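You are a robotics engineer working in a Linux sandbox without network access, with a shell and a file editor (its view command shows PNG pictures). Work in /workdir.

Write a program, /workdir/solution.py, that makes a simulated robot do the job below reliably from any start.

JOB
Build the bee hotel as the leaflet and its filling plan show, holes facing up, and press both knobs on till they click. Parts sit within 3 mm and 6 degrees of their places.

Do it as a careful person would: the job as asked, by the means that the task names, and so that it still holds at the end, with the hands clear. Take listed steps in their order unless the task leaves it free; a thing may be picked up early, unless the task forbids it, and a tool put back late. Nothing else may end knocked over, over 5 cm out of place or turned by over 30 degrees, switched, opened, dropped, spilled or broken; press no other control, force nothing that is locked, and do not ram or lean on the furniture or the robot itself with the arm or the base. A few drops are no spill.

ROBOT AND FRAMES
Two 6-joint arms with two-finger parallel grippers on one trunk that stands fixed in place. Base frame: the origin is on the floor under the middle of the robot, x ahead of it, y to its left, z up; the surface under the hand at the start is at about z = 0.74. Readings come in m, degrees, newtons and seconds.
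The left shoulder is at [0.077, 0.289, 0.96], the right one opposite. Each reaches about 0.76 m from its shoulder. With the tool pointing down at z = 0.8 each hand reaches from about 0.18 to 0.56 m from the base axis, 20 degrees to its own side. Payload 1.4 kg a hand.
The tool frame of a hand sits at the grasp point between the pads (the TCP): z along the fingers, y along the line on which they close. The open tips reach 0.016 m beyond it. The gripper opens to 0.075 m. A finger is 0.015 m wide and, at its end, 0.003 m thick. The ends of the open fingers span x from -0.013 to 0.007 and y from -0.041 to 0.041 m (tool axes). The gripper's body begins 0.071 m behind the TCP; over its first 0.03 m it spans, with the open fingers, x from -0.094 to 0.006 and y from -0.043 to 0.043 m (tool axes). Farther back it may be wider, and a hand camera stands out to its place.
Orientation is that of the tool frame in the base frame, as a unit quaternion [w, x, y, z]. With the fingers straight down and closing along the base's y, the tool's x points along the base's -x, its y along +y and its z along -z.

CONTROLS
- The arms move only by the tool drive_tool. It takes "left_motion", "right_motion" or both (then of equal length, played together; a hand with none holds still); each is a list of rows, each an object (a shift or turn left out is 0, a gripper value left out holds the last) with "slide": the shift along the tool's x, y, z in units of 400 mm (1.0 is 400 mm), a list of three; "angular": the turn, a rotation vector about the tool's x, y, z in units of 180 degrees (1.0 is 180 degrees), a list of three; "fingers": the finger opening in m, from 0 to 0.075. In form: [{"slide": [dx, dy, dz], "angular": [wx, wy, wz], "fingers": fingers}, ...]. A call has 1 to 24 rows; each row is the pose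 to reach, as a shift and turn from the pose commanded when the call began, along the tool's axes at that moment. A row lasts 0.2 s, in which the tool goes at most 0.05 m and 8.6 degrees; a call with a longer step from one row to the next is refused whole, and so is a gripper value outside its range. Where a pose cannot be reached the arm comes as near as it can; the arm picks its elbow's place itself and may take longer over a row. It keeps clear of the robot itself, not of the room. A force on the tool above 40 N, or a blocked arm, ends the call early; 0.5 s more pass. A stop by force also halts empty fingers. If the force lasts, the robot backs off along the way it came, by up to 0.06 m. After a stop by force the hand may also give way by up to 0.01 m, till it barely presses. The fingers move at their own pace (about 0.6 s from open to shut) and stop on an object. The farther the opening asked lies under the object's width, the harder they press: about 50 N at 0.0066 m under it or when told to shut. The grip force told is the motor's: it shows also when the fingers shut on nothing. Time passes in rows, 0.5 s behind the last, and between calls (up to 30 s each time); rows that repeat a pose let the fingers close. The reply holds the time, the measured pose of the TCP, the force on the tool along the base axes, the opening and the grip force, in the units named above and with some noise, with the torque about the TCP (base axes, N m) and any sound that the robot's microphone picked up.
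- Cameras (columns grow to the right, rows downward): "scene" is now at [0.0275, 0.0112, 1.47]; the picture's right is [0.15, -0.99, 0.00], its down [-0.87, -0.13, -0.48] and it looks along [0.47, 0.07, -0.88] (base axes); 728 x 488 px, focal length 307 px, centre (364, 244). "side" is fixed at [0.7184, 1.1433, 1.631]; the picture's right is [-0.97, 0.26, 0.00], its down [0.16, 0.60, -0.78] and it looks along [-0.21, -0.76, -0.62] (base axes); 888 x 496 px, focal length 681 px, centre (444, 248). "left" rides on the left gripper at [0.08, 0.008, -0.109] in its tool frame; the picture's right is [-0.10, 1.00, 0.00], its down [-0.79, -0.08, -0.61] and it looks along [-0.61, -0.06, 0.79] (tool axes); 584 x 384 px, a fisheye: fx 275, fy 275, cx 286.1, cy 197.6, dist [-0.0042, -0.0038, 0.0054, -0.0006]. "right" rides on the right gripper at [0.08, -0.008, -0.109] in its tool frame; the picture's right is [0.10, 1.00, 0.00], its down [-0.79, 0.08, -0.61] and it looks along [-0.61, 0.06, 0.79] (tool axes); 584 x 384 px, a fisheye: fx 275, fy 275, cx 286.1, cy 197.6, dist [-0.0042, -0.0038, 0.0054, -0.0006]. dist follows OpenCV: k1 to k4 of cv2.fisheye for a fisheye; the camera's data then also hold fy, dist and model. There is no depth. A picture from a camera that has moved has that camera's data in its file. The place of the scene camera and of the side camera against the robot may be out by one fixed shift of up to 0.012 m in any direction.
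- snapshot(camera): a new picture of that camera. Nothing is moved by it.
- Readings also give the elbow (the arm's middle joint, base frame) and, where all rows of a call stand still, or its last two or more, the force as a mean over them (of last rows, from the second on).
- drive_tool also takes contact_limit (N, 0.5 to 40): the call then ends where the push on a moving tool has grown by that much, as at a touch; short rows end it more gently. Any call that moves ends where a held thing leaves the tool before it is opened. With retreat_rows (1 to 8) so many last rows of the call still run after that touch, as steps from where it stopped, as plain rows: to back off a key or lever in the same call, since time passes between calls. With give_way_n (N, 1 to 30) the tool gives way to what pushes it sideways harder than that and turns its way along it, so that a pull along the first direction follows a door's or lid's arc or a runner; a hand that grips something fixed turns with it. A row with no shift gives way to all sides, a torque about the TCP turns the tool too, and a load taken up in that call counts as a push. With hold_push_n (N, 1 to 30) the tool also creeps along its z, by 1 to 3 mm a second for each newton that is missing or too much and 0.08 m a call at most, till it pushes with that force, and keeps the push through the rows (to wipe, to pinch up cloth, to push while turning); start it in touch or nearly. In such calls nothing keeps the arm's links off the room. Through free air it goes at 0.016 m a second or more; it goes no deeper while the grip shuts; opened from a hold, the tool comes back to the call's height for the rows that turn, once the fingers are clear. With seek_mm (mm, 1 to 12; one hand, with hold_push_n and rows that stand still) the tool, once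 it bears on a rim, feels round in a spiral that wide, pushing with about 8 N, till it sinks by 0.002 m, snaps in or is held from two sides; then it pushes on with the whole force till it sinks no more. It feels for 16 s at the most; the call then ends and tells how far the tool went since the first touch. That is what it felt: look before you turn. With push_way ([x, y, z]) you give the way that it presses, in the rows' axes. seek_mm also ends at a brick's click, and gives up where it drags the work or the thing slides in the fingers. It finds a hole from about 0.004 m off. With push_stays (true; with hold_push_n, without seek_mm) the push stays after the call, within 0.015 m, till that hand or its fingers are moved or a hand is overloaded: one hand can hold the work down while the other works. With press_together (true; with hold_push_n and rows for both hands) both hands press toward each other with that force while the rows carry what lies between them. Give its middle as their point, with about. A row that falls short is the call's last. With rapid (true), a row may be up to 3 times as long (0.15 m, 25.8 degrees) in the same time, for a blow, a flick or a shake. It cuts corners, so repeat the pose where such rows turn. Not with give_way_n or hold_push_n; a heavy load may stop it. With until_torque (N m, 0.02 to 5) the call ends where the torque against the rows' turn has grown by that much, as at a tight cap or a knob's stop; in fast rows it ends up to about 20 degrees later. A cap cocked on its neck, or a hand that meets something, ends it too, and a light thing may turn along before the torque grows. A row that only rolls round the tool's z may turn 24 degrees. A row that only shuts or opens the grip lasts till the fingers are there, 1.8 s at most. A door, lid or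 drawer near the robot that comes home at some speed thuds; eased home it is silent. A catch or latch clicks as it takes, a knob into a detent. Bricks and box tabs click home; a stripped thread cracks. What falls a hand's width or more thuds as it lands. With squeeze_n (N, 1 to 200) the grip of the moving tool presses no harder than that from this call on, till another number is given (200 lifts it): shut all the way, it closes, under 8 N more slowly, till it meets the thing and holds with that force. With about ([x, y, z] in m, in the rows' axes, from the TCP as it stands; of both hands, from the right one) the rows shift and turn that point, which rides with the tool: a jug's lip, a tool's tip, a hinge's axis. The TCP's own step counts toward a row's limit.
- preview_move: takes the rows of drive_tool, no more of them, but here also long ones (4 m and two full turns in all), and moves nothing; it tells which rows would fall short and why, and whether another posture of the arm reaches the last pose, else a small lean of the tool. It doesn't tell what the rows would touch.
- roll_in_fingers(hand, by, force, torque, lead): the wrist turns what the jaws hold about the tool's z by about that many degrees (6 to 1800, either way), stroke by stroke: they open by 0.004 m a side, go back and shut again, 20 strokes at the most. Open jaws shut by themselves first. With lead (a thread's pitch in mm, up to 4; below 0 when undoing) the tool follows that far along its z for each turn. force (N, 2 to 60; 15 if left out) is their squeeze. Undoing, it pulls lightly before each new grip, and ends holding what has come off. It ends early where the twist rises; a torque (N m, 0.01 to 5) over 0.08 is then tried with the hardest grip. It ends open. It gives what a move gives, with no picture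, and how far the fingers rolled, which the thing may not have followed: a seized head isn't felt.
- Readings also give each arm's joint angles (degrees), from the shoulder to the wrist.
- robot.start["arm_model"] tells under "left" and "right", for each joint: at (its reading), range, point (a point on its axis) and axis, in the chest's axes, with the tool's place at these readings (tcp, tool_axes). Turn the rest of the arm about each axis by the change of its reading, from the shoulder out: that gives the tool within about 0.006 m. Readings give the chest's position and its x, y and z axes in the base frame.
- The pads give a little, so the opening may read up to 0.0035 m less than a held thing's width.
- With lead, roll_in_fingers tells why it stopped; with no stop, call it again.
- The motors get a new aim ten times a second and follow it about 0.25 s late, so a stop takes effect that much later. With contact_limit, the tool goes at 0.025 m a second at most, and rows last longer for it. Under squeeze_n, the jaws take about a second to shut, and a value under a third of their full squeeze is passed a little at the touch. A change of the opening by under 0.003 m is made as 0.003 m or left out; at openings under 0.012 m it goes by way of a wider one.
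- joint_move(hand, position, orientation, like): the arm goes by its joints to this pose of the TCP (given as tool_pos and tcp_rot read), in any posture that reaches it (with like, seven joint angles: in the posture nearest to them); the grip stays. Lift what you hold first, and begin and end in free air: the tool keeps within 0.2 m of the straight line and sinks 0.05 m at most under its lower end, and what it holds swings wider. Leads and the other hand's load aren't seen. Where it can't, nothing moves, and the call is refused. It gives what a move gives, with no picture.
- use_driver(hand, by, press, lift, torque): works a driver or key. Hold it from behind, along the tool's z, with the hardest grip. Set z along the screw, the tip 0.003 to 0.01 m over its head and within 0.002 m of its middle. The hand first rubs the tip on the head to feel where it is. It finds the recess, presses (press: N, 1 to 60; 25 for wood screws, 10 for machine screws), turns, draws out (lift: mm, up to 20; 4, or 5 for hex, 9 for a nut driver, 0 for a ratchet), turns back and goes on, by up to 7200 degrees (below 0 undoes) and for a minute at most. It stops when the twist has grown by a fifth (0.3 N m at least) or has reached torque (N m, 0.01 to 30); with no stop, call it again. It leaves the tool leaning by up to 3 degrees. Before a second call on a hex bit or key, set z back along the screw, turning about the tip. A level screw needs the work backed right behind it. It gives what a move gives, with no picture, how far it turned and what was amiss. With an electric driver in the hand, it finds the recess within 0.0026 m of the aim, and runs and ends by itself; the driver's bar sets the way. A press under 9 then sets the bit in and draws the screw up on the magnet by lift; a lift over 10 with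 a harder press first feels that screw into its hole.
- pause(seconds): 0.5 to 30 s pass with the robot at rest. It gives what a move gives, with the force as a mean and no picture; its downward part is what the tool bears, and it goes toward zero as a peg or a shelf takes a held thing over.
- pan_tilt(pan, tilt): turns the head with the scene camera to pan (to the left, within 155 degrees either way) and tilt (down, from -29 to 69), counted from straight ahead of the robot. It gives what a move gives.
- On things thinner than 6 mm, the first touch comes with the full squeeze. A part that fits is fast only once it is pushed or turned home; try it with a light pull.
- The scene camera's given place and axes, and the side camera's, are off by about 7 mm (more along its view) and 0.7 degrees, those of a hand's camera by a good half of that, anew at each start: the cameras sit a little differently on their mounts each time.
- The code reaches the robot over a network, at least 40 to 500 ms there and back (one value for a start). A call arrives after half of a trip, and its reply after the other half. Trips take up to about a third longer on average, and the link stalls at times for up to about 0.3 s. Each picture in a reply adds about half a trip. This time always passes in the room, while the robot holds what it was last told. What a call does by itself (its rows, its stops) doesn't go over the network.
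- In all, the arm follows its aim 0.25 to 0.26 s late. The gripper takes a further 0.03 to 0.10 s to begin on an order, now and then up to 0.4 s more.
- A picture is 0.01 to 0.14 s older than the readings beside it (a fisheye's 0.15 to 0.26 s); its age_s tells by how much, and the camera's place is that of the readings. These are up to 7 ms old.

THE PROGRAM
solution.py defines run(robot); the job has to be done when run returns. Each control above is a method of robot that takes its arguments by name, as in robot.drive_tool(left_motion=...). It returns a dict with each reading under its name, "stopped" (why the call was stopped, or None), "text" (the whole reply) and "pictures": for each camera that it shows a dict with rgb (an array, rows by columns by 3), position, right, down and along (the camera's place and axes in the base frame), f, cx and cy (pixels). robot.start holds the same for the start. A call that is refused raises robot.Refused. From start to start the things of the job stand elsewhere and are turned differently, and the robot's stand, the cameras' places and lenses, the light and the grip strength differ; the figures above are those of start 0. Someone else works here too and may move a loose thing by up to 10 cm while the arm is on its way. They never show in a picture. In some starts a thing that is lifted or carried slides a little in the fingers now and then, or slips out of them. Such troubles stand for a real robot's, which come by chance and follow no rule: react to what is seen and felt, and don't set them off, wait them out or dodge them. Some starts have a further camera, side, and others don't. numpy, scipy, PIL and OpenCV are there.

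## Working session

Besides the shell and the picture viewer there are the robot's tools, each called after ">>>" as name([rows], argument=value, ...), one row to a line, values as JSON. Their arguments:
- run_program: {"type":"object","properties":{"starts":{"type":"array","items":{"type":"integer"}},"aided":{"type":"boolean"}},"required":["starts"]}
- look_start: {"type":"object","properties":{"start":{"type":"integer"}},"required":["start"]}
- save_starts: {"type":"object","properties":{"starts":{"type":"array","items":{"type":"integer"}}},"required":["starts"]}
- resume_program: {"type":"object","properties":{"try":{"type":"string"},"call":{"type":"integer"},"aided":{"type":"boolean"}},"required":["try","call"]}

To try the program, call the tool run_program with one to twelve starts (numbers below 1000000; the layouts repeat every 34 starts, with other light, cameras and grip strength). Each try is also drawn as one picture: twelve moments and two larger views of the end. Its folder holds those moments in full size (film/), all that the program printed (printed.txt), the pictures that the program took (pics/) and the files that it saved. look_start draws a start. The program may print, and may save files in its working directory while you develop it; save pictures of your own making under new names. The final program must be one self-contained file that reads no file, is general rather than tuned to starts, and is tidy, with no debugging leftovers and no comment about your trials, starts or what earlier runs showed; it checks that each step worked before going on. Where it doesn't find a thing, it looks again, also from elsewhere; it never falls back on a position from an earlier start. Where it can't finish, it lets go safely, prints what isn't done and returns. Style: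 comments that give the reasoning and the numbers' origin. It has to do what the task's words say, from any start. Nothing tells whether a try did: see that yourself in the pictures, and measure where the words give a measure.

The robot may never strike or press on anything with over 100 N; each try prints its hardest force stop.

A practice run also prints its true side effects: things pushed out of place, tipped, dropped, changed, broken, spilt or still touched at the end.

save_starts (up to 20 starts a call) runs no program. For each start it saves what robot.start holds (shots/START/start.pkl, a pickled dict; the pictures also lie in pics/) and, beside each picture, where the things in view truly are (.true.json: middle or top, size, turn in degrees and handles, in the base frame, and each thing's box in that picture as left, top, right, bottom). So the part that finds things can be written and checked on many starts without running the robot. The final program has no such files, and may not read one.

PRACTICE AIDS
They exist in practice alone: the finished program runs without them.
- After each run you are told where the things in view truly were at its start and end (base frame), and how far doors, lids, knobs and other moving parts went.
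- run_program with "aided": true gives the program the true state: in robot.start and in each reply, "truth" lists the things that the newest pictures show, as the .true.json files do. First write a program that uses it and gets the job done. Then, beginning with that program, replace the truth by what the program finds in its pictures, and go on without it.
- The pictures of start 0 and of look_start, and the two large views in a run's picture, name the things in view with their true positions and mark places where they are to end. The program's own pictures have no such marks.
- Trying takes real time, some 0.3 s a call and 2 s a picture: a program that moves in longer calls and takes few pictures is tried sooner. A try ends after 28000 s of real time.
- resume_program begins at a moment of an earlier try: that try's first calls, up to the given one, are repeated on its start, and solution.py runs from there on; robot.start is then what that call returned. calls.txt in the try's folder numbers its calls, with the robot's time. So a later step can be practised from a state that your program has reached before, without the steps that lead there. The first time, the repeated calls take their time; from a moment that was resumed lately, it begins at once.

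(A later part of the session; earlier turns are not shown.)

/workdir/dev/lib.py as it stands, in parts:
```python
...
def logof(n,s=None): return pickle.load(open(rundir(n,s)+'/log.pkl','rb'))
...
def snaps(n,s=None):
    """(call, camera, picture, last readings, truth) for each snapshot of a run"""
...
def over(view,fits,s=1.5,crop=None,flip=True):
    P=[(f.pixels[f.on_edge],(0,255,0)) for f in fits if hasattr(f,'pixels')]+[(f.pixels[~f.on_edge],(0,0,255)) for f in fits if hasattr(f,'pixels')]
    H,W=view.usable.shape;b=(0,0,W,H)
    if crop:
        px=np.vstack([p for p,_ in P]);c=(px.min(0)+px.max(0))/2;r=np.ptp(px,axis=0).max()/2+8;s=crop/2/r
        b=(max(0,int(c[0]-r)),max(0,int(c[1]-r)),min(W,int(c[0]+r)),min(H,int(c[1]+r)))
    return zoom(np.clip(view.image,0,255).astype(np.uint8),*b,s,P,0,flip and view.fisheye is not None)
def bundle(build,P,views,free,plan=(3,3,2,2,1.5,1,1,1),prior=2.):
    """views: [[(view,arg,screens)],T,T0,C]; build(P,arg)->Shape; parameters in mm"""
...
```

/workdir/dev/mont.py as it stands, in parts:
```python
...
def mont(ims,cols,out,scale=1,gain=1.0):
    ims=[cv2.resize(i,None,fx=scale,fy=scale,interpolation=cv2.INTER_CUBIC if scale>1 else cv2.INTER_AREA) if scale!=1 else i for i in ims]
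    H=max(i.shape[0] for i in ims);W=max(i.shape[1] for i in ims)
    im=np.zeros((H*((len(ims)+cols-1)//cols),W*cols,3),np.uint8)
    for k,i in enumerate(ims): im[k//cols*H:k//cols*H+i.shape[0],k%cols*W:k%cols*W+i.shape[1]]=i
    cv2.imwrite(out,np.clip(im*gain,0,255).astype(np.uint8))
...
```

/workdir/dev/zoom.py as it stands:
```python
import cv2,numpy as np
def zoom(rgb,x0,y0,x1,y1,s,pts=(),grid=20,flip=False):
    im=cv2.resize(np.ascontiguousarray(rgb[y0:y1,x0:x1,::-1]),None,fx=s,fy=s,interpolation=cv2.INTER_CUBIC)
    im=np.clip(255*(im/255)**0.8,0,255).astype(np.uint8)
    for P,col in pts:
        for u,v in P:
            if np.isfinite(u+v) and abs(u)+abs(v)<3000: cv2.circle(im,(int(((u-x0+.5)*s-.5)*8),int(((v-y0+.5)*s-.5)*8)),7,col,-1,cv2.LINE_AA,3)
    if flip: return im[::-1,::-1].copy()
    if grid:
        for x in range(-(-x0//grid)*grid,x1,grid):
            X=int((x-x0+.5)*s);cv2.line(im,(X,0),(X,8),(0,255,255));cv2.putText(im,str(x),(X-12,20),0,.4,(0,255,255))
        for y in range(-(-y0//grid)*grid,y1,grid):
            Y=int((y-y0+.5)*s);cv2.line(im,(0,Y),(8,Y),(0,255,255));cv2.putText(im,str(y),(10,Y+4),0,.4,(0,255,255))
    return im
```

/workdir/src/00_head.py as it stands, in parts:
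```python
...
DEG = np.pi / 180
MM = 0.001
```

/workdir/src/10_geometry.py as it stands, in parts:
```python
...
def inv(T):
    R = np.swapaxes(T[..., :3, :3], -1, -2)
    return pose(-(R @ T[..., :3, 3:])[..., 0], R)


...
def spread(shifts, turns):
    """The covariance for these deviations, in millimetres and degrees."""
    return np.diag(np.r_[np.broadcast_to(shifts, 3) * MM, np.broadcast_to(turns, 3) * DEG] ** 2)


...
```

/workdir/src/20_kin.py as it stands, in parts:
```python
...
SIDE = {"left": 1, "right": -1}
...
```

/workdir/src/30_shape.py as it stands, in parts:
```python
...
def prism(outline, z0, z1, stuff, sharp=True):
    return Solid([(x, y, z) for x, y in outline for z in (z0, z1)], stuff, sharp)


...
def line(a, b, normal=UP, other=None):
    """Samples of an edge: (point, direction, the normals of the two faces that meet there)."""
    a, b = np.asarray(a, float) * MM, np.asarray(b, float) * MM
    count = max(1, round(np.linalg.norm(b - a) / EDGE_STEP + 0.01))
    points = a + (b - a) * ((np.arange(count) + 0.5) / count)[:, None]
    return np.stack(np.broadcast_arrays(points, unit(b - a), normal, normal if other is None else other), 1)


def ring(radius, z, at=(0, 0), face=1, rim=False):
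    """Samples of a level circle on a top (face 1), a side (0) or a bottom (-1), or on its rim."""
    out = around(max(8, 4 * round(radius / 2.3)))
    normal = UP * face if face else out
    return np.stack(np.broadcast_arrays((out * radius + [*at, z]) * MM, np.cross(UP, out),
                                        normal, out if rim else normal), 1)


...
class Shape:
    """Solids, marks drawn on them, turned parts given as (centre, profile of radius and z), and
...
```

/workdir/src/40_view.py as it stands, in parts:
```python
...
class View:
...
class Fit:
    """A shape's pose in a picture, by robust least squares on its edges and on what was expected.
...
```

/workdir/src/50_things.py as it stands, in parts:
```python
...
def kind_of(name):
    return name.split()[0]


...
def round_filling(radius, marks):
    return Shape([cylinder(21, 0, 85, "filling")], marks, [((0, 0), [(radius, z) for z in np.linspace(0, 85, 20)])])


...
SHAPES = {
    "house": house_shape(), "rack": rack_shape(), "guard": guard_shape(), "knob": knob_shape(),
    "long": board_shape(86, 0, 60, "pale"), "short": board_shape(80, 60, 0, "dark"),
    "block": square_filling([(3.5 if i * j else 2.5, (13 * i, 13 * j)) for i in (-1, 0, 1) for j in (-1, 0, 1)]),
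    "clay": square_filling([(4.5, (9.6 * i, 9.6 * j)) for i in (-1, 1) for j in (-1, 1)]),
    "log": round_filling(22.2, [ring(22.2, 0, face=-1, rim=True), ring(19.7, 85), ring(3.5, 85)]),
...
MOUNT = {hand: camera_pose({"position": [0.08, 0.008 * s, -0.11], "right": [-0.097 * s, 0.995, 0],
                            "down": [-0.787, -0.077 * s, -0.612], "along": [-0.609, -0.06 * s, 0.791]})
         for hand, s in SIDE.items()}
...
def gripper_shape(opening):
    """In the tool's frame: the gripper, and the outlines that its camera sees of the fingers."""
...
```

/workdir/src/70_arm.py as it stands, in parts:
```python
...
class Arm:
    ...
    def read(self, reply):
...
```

View /workdir/tmp/a.png

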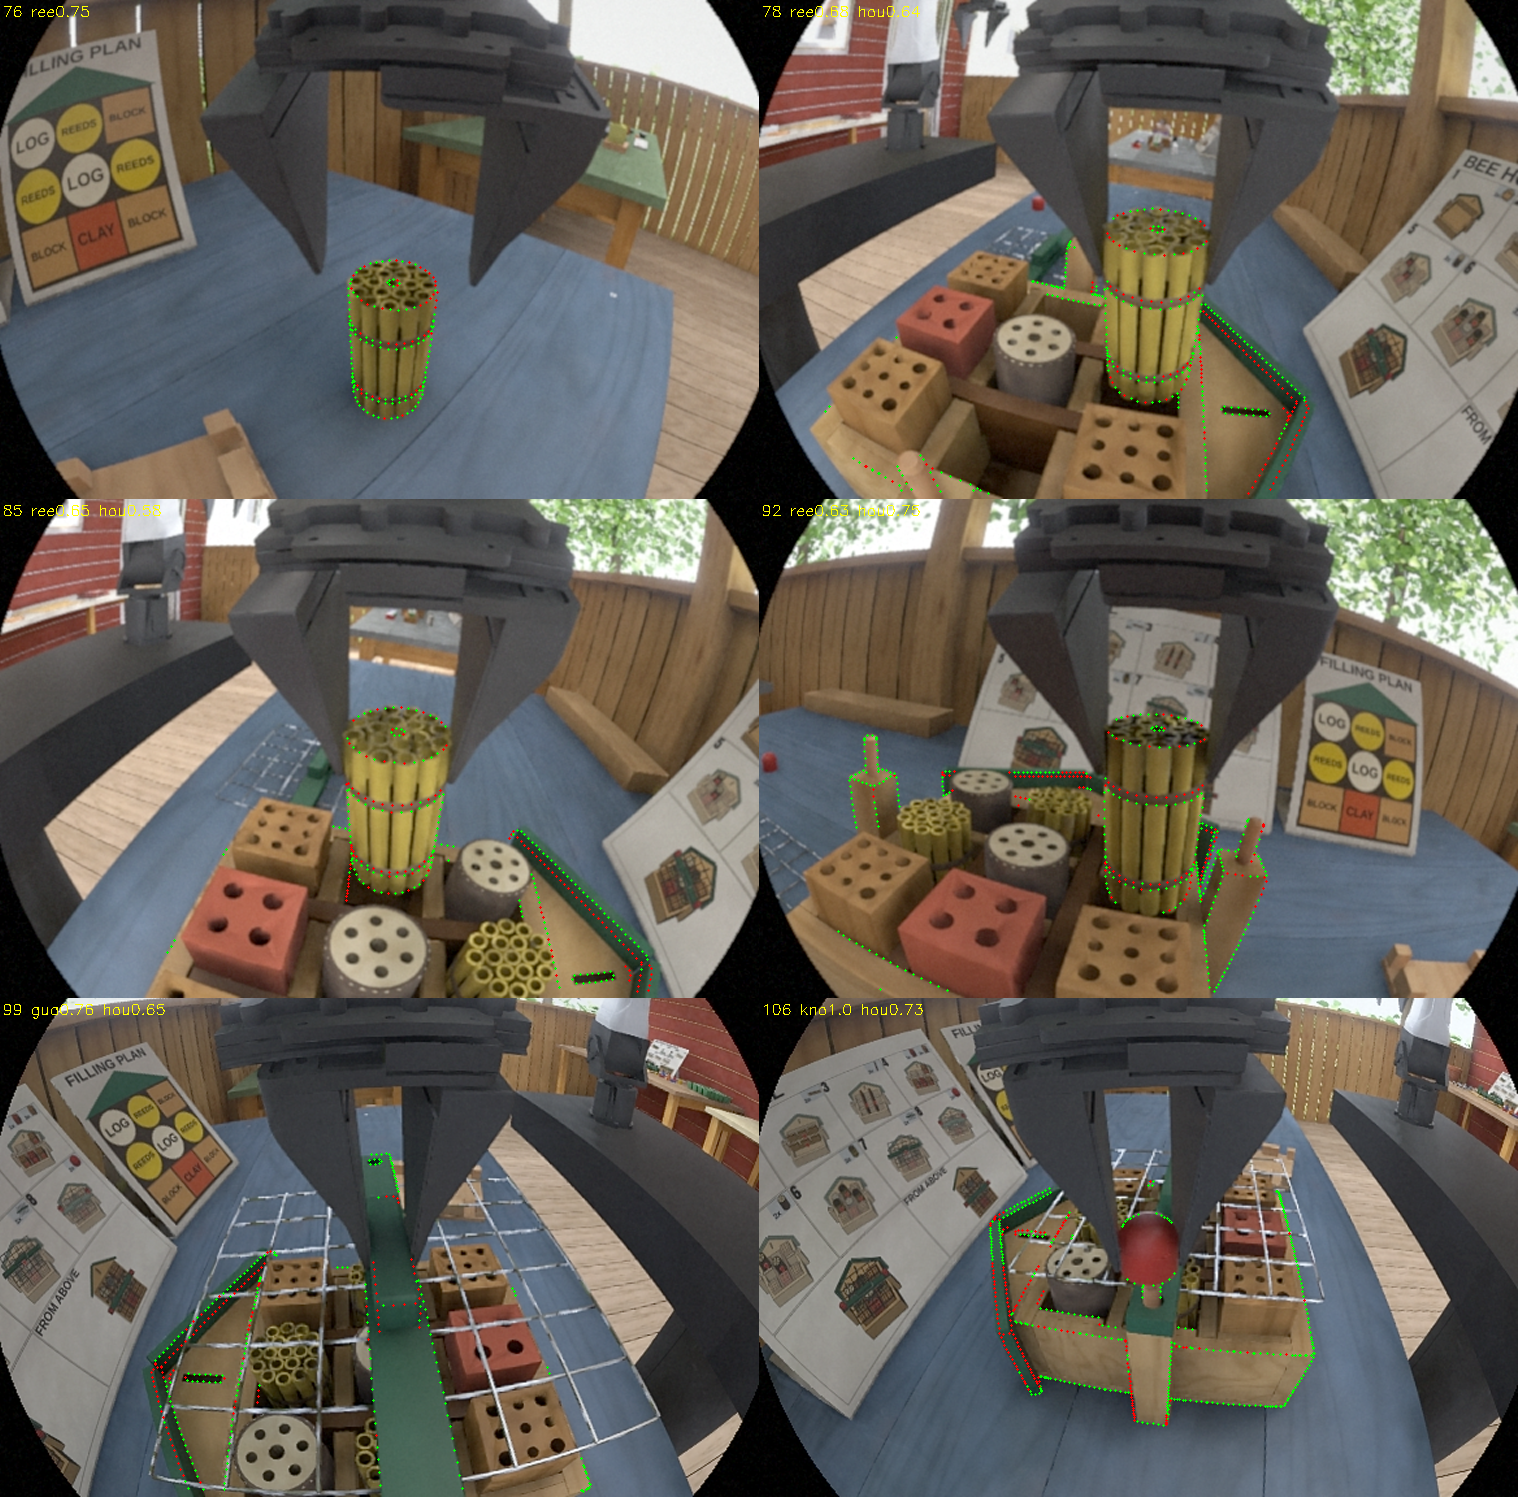

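```bash
cd /workdir && cat > tmp/refit.py <<'EOF'
exec(open('/workdir/dev/lib.py').read())
def fits_of(n,s):
    L=logof(n,s);S=snaps(n,s);out=[];local={};held=None
    for e in L:
        if e['name']!='note': continue
        k=e['kw']
        if e['tag_']=='fit':
            if k['_cam']=='scene camera': continue
            if not out or out[-1]['pic']!=k['pic']:
                x=S[k['pic']-1];out.append(dict(pic=k['pic'],view=View(x[2]),hand=x[1],width=x[3][x[1]+'_width'],fits={},local=dict(local),held=held))
            out[-1]['fits'][k['name']]=(k['_pose'],k['match'])
        elif e['tag_']=='grip': held=k['part']
        elif e['tag_']=='placed':
            f=out[-1]['fits'];local[k['part']]=inv(f['house'][0])@f[k['part']][0];held=None
    return out
def scr(o,name):
    s=[(gripper_shape(round(o['width'],3))[0],inv(MOUNT[o['hand']]),3*MM)]
    if name=='house':
        s+=[(SHAPES[kind_of(n)],o['fits']['house'][0]@T,1.5*MM) for n,T in o['local'].items()]
        s+=[(SHAPES[kind_of(n)],T,1.5*MM) for n,(T,m) in o['fits'].items() if n!='house' and n not in SIDE and n not in o['local']]
    return s
O=fits_of(12,35)+fits_of(12,38)
pickle.dump([{k:v for k,v in o.items()} for o in O],open('tmp/O.pkl','wb')) if 0 else 0
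C=spread(2,1)
if __name__=='__main__':
    def house(P,arg):
        solids=[s for s in SHAPES['house'].solids if s.stuff not in('roof','gable')]
        a=P['ang']*DEG;d=np.array([-np.sin(a),np.cos(a)]);n=np.array([np.cos(a),np.sin(a)])
        solids.append(prism([(95,-(P['xi']+.5-95)/np.tan(a)),(P['xi']+.5,0),(95,(P['xi']+.5-95)/np.tan(a))],0,P['g'],'gable'))
        for s in (1,-1):
            i=np.array([P['xi'],0]);o=np.array([P['xi']+P['t']/np.cos(a),0]);e=i+d*P['len']
            solids.append(prism([p*[1,s] for p in (i-d*.5,e,e+n*P['t'],o-d*.5)],0,P['h'],'roof'))
        slot=[(P['s0'],-P['sw'],P['g']),(P['s1'],-P['sw'],P['g']),(P['s1'],P['sw'],P['g']),(P['s0'],P['sw'],P['g'])]
        return Shape(solids,[line(slot[i-1],slot[i]) for i in range(4)],SHAPES['house'].turned)
    H=[o for o in O if 'house' in o['fits'] and o['fits']['house'][1]>.5 and len(o['local'])<13]
    H=H[::2];print(len(H))
    P=dict(xi=154,t=8.3,ang=31.5,len=128.2,h=79.4,g=64.5,s0=107,s1=136.7,sw=2.8)
    V=[[[(o['view'],0,scr(o,'house'))],o['fits']['house'][0].copy(),o['fits']['house'][0],C] for o in H]
    P=bundle(house,P,V,list(P),plan=(4,3,3,2,2,1.5,1,1,1),prior=4)
    S=house(P,0);fs=[(o['view'],Fit(o['view'],S,v[1],C,scr(o,'house'))) for o,v in zip(H,V)]
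    print([(round(o['fits']['house'][1],2),round(float(f.match),2)) for o,(_,f) in zip(H,fs)]);print([(s.corners[::2,:2]/MM).round(1) for s in S.solids[-3:-1]])
    mont([over(v,[f],1.2) for v,f in fs[3::9]][:6],2,'tmp/a.png')
    def reeds(P,arg):
        return round_filling(P['r'],[ring(P['rb'],0,face=-1,rim=True),ring(P['rt'],85,rim=True),ring(P['rc'],85)]+[ring(P['rs'],P[z],face=0) for z in ('z1','z2','z3','z4')])
    R=[(o,n) for o in O for n in o['fits'] if kind_of(n)=='reeds' and o['fits'][n][1]>.55 and np.linalg.norm(o['fits'][n][0][:3,3])<.25 and n not in o['local']]
    print(len(R))
    for P in (dict(r=21.6,rb=20.8,rt=20.4,rc=2.7,rs=21.7,z1=17.5,z2=21,z3=61.8,z4=65.3),dict(r=21.6,rb=20.8,rt=21,rc=2.7,rs=22,z1=16.5,z2=21.5,z3=61,z4=66)):
        V=[[[(o['view'],0,scr(o,n))],o['fits'][n][0].copy(),o['fits'][n][0],spread(2,(1,1,.1))] for o,n in R]
        P=bundle(reeds,P,V,list(P),plan=(2,2,1.5,1.5,1,1,1),prior=4)
    S=reeds(P,0);fs=[(o['view'],Fit(o['view'],S,v[1],C,scr(o,n))) for (o,n),v in zip(R,V)]
    print([round(float(f.match),2) for _,f in fs])
    mont([over(v,[f],crop=480) for v,f in fs[1::4]][:6],3,'tmp/b.png')
EOF
python3 tmp/refit.py
```

```text
54
q 0.918 xi=153.51(0.09) t=8.51(0.05) ang=31.34(0.04) len=128.01(0.07) h=79.55(0.06) g=64.28(0.10) s0=107.19(0.22) s1=137.02(0.24) sw=2.84(0.05)
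[(0.83, 0.91), (0.78, 0.96), (0.69, 0.94), (0.75, 0.98), (0.77, 1.0), (0.86, 0.94), (0.88, 0.92), (0.87, 0.96), (0.87, 0.94), (0.95, 0.97), (0.96, 0.99), (0.77, 0.94), (0.75, 0.92), (0.71, 0.88), (0.7, 0.89), (0.73, 0.92), (0.67, 0.9), (0.76, 0.87), (0.61, 0.87), (0.82, 0.96), (0.85, 0.91), (0.59, 0.96), (0.65, 0.92), (0.51, 0.97), (0.67, 0.93), (0.74, 0.86), (0.82, 0.87), (0.86, 0.93), (0.78, 0.96), (0.82, 0.96), (0.79, 0.97), (0.78, 0.91), (0.87, 0.93), (0.91, 0.93), (0.87, 0.94), (0.88, 0.93), (0.75, 0.97), (0.8, 0.96), (0.83, 0.92), (0.83, 0.96), (0.76, 0.92), (0.79, 0.91), (0.69, 0.93), (0.8, 0.93), (0.78, 0.88), (0.83, 0.96), (0.87, 0.91), (0.88, 0.92), (0.64, 0.88), (0.65, 0.89), (0.58, 0.9), (0.61, 0.93), (0.75, 0.77), (0.82, 0.89)]
[array([[ 95. , -96.9],
       [154. ,   0. ],
       [ 95. ,  96.9]]), array([[153.8,  -0.4],
       [ 86.9, 109.3],
       [ 94.2, 113.8],
       [163.7,  -0.4]])]
24
q 0.707 r=21.60(0.06) rb=21.09(0.15) rt=19.93(0.09) rc=2.33(0.08) rs=21.72(0.08) z1=18.09(0.21) z2=22.93(0.20) z3=62.11(0.13) z4=66.85(0.13)
q 0.705 r=21.62(0.06) rb=21.10(0.15) rt=20.11(0.10) rc=2.36(0.08) rs=21.74(0.08) z1=18.03(0.21) z2=22.89(0.20) z3=62.05(0.13) z4=66.79(0.13)
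[0.83, 0.86, 0.88, 0.35, 0.8, 0.84, 0.81, 0.38, 0.86, 0.81, 0.79, 0.23, 0.87, 0.81, 0.83, 0.34, 0.81, 0.86, 0.81, 0.29, 0.87, 0.84, 0.78, 0.22]
```

View /workdir/tmp/a.png

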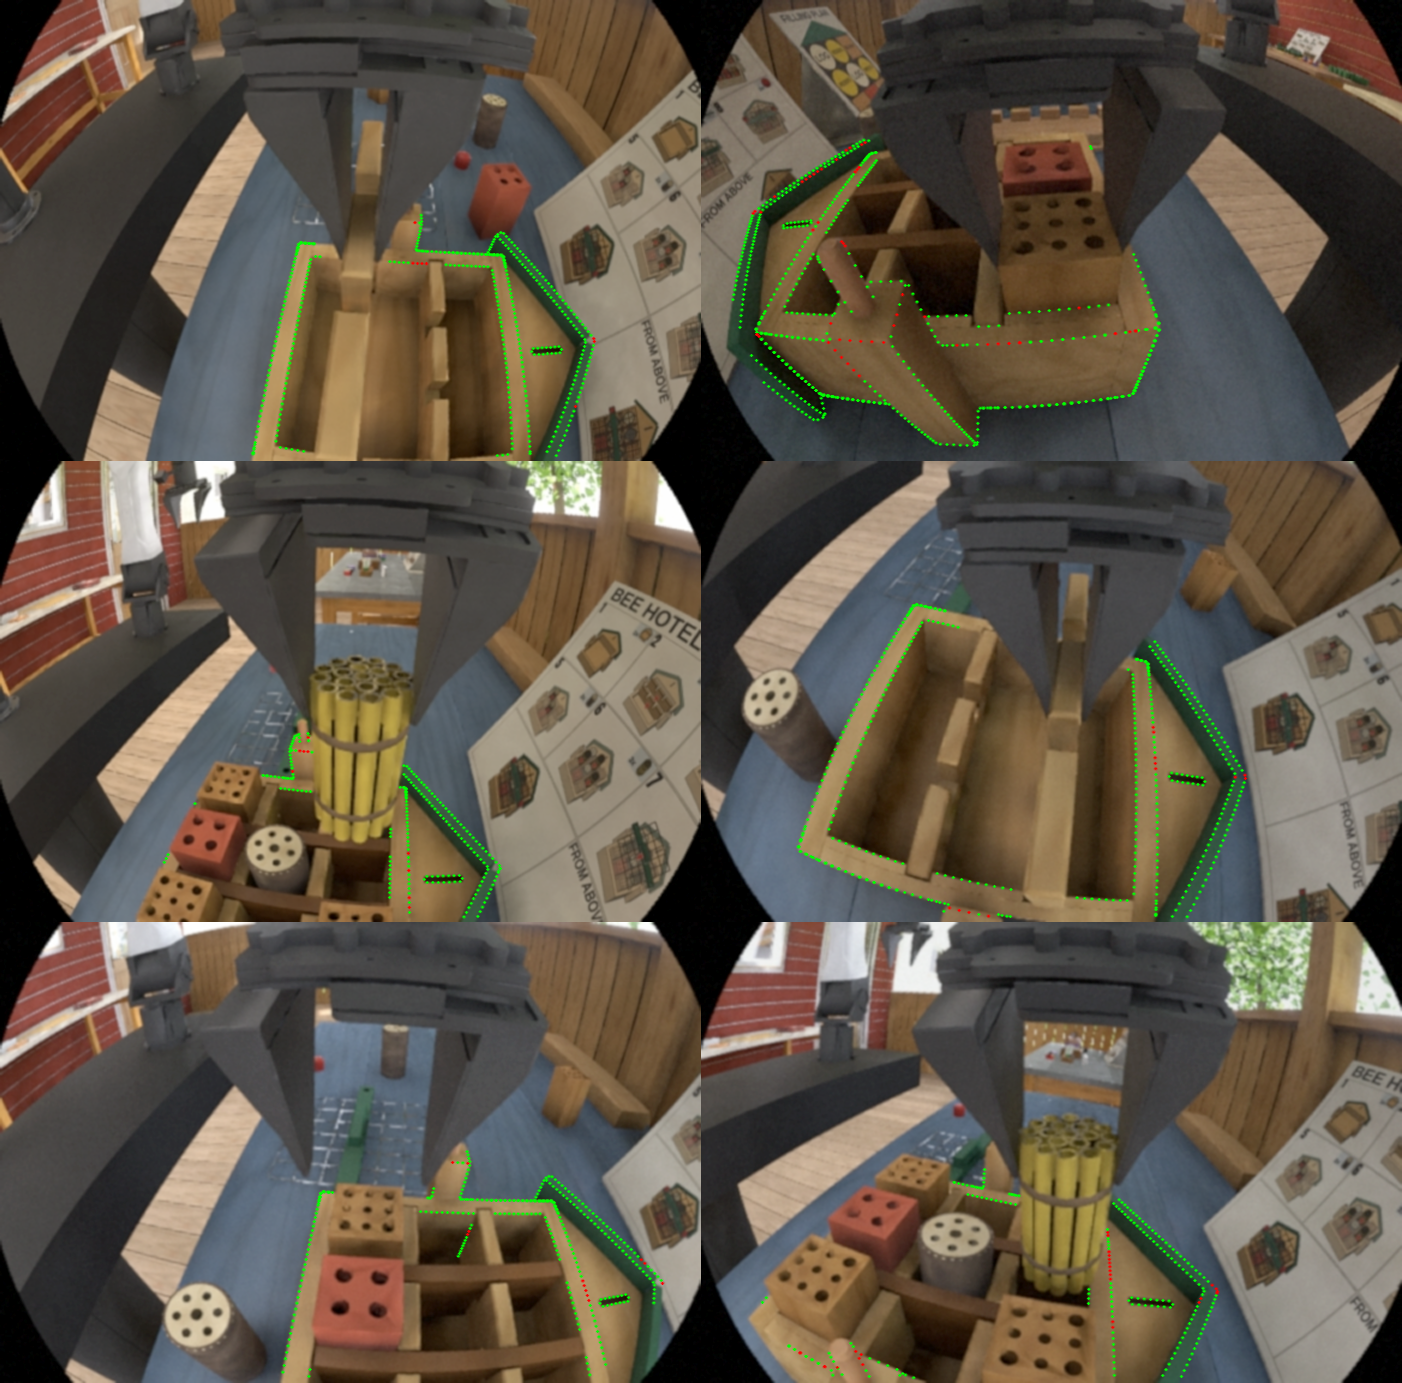

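View /workdir/tmp/b.png

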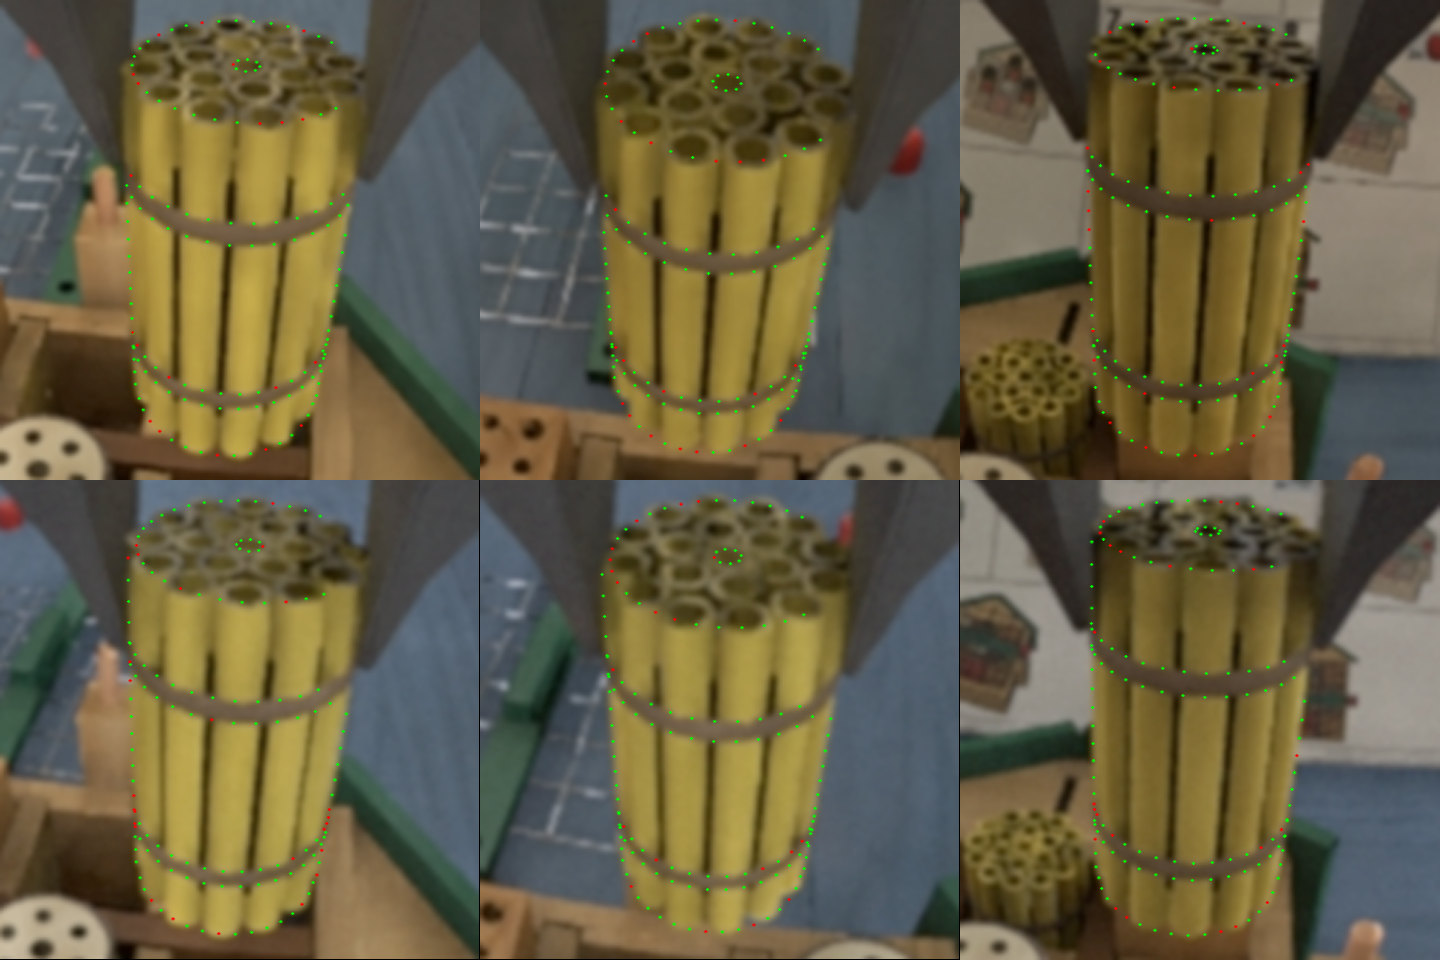

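```bash
cd /workdir && ls runs/012_start38 && python3 - <<'EOF'
import pickle
L=pickle.load(open('/workdir/runs/012_start38/log.pkl','rb'))
n=0
for e in L[1:]:
    if e['name']=='note': continue
    n+=1
    if 'rep' in e and (e['rep'].get('heard') or e['rep'].get('stopped')): print(n,repr(e['rep'].get('heard')),e['rep'].get('stopped'))
    if n==368: print(list(e['rep']))
L=pickle.load(open('/workdir/runs/012_start35/log.pkl','rb'))
print([(e['rep'].get('heard'),e['rep'].get('stopped')) for e in L if 'rep' in e and (e['rep'].get('heard') or e['rep'].get('stopped'))])
EOF
python3 dev/show.py 12 38 335 369 | cut -c1-150
```

```text
calls.txt
film
film.png
log.pkl
pics
printed.txt
solution.py
367 'snap' None
['stopped', 'text', 'time', 'left_tool_pos', 'left_tcp_rot', 'left_wrist_force', 'left_torque', 'left_width', 'left_grip_force', 'left_joint angles', 'left_elbow', 'right_tool_pos', 'right_tcp_rot', 'right_wrist_force', 'right_torque', 'right_width', 'right_grip_force', 'right_joint angles', 'right_elbow', "left joints allow a turn about the tool's z of", 'chest position', 'chest axes', 'head pan, tilt', 'truth', 'pictures']
[]
335 p96l guard:0.84
337 p97l guard:0.79
339 grip guard width=15.2 [0.1 -0.7 1.0 0.2 -0.1 -0.1]
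342 p98l guard:0.76 house:0.62
344 p99l guard:0.76 house:0.65
344 at guard [0.1 -0.2 34.6 0.1 -0.3 -0.0] force=[-1.6 2.5 0.4]
345 at guard [-0.2 -1.0 18.4 -0.2 -0.3 0.1] force=[0.0 0.9 2.2]
346 at guard [-0.8 -1.2 1.4 -0.3 -0.1 -0.0] force=[5.6 -5.4 7.0]
347 p100l guard:0.68 house:0.62
347 at guard [0.8 -2.1 1.1 -0.2 -0.2 0.6] force=[5.6 -5.4 7.0]
350 p101l house:0.62 guard:0.84*
350 placed guard [-0.3 0.2 2.1 3.5 0.1 0.5]
353 choose knob 1 hand=0 pitch=15.0 take=14.0 leave=13.8
356 p103l knob1:1.00
358 p104l knob1:1.00
360 grip knob 1 width=22.8 [0.6 -1.8 0.9 0.2 0.3 -0.1]
363 p105l knob1:0.85 house:0.70
365 p106l knob1:1.00 house:0.73
365 at knob 1 [0.2 -0.6 22.2 0.2 0.1 0.0] force=[4.4 -1.9 0.1]
366 at knob 1 [0.7 -0.8 8.5 -0.0 0.2 0.3] force=[-0.7 -0.4 2.6]
367 at knob 1 [-1.7 -2.7 -3.5 -0.6 1.0 0.2] force=[0.7 -2.0 11.9]
368 at knob 1 [-4.4 -1.7 -6.7 -0.4 1.6 0.3] force=[3.3 -2.5 21.1]
369 at knob 1 [-7.7 -0.8 -11.6 -0.1 2.7 0.1] force=[0.9 -1.2 27.7]
369 at knob 1 [-7.7 -0.8 -11.6 -0.1 2.7 0.1] force=[0.9 -1.2 27.7]
```

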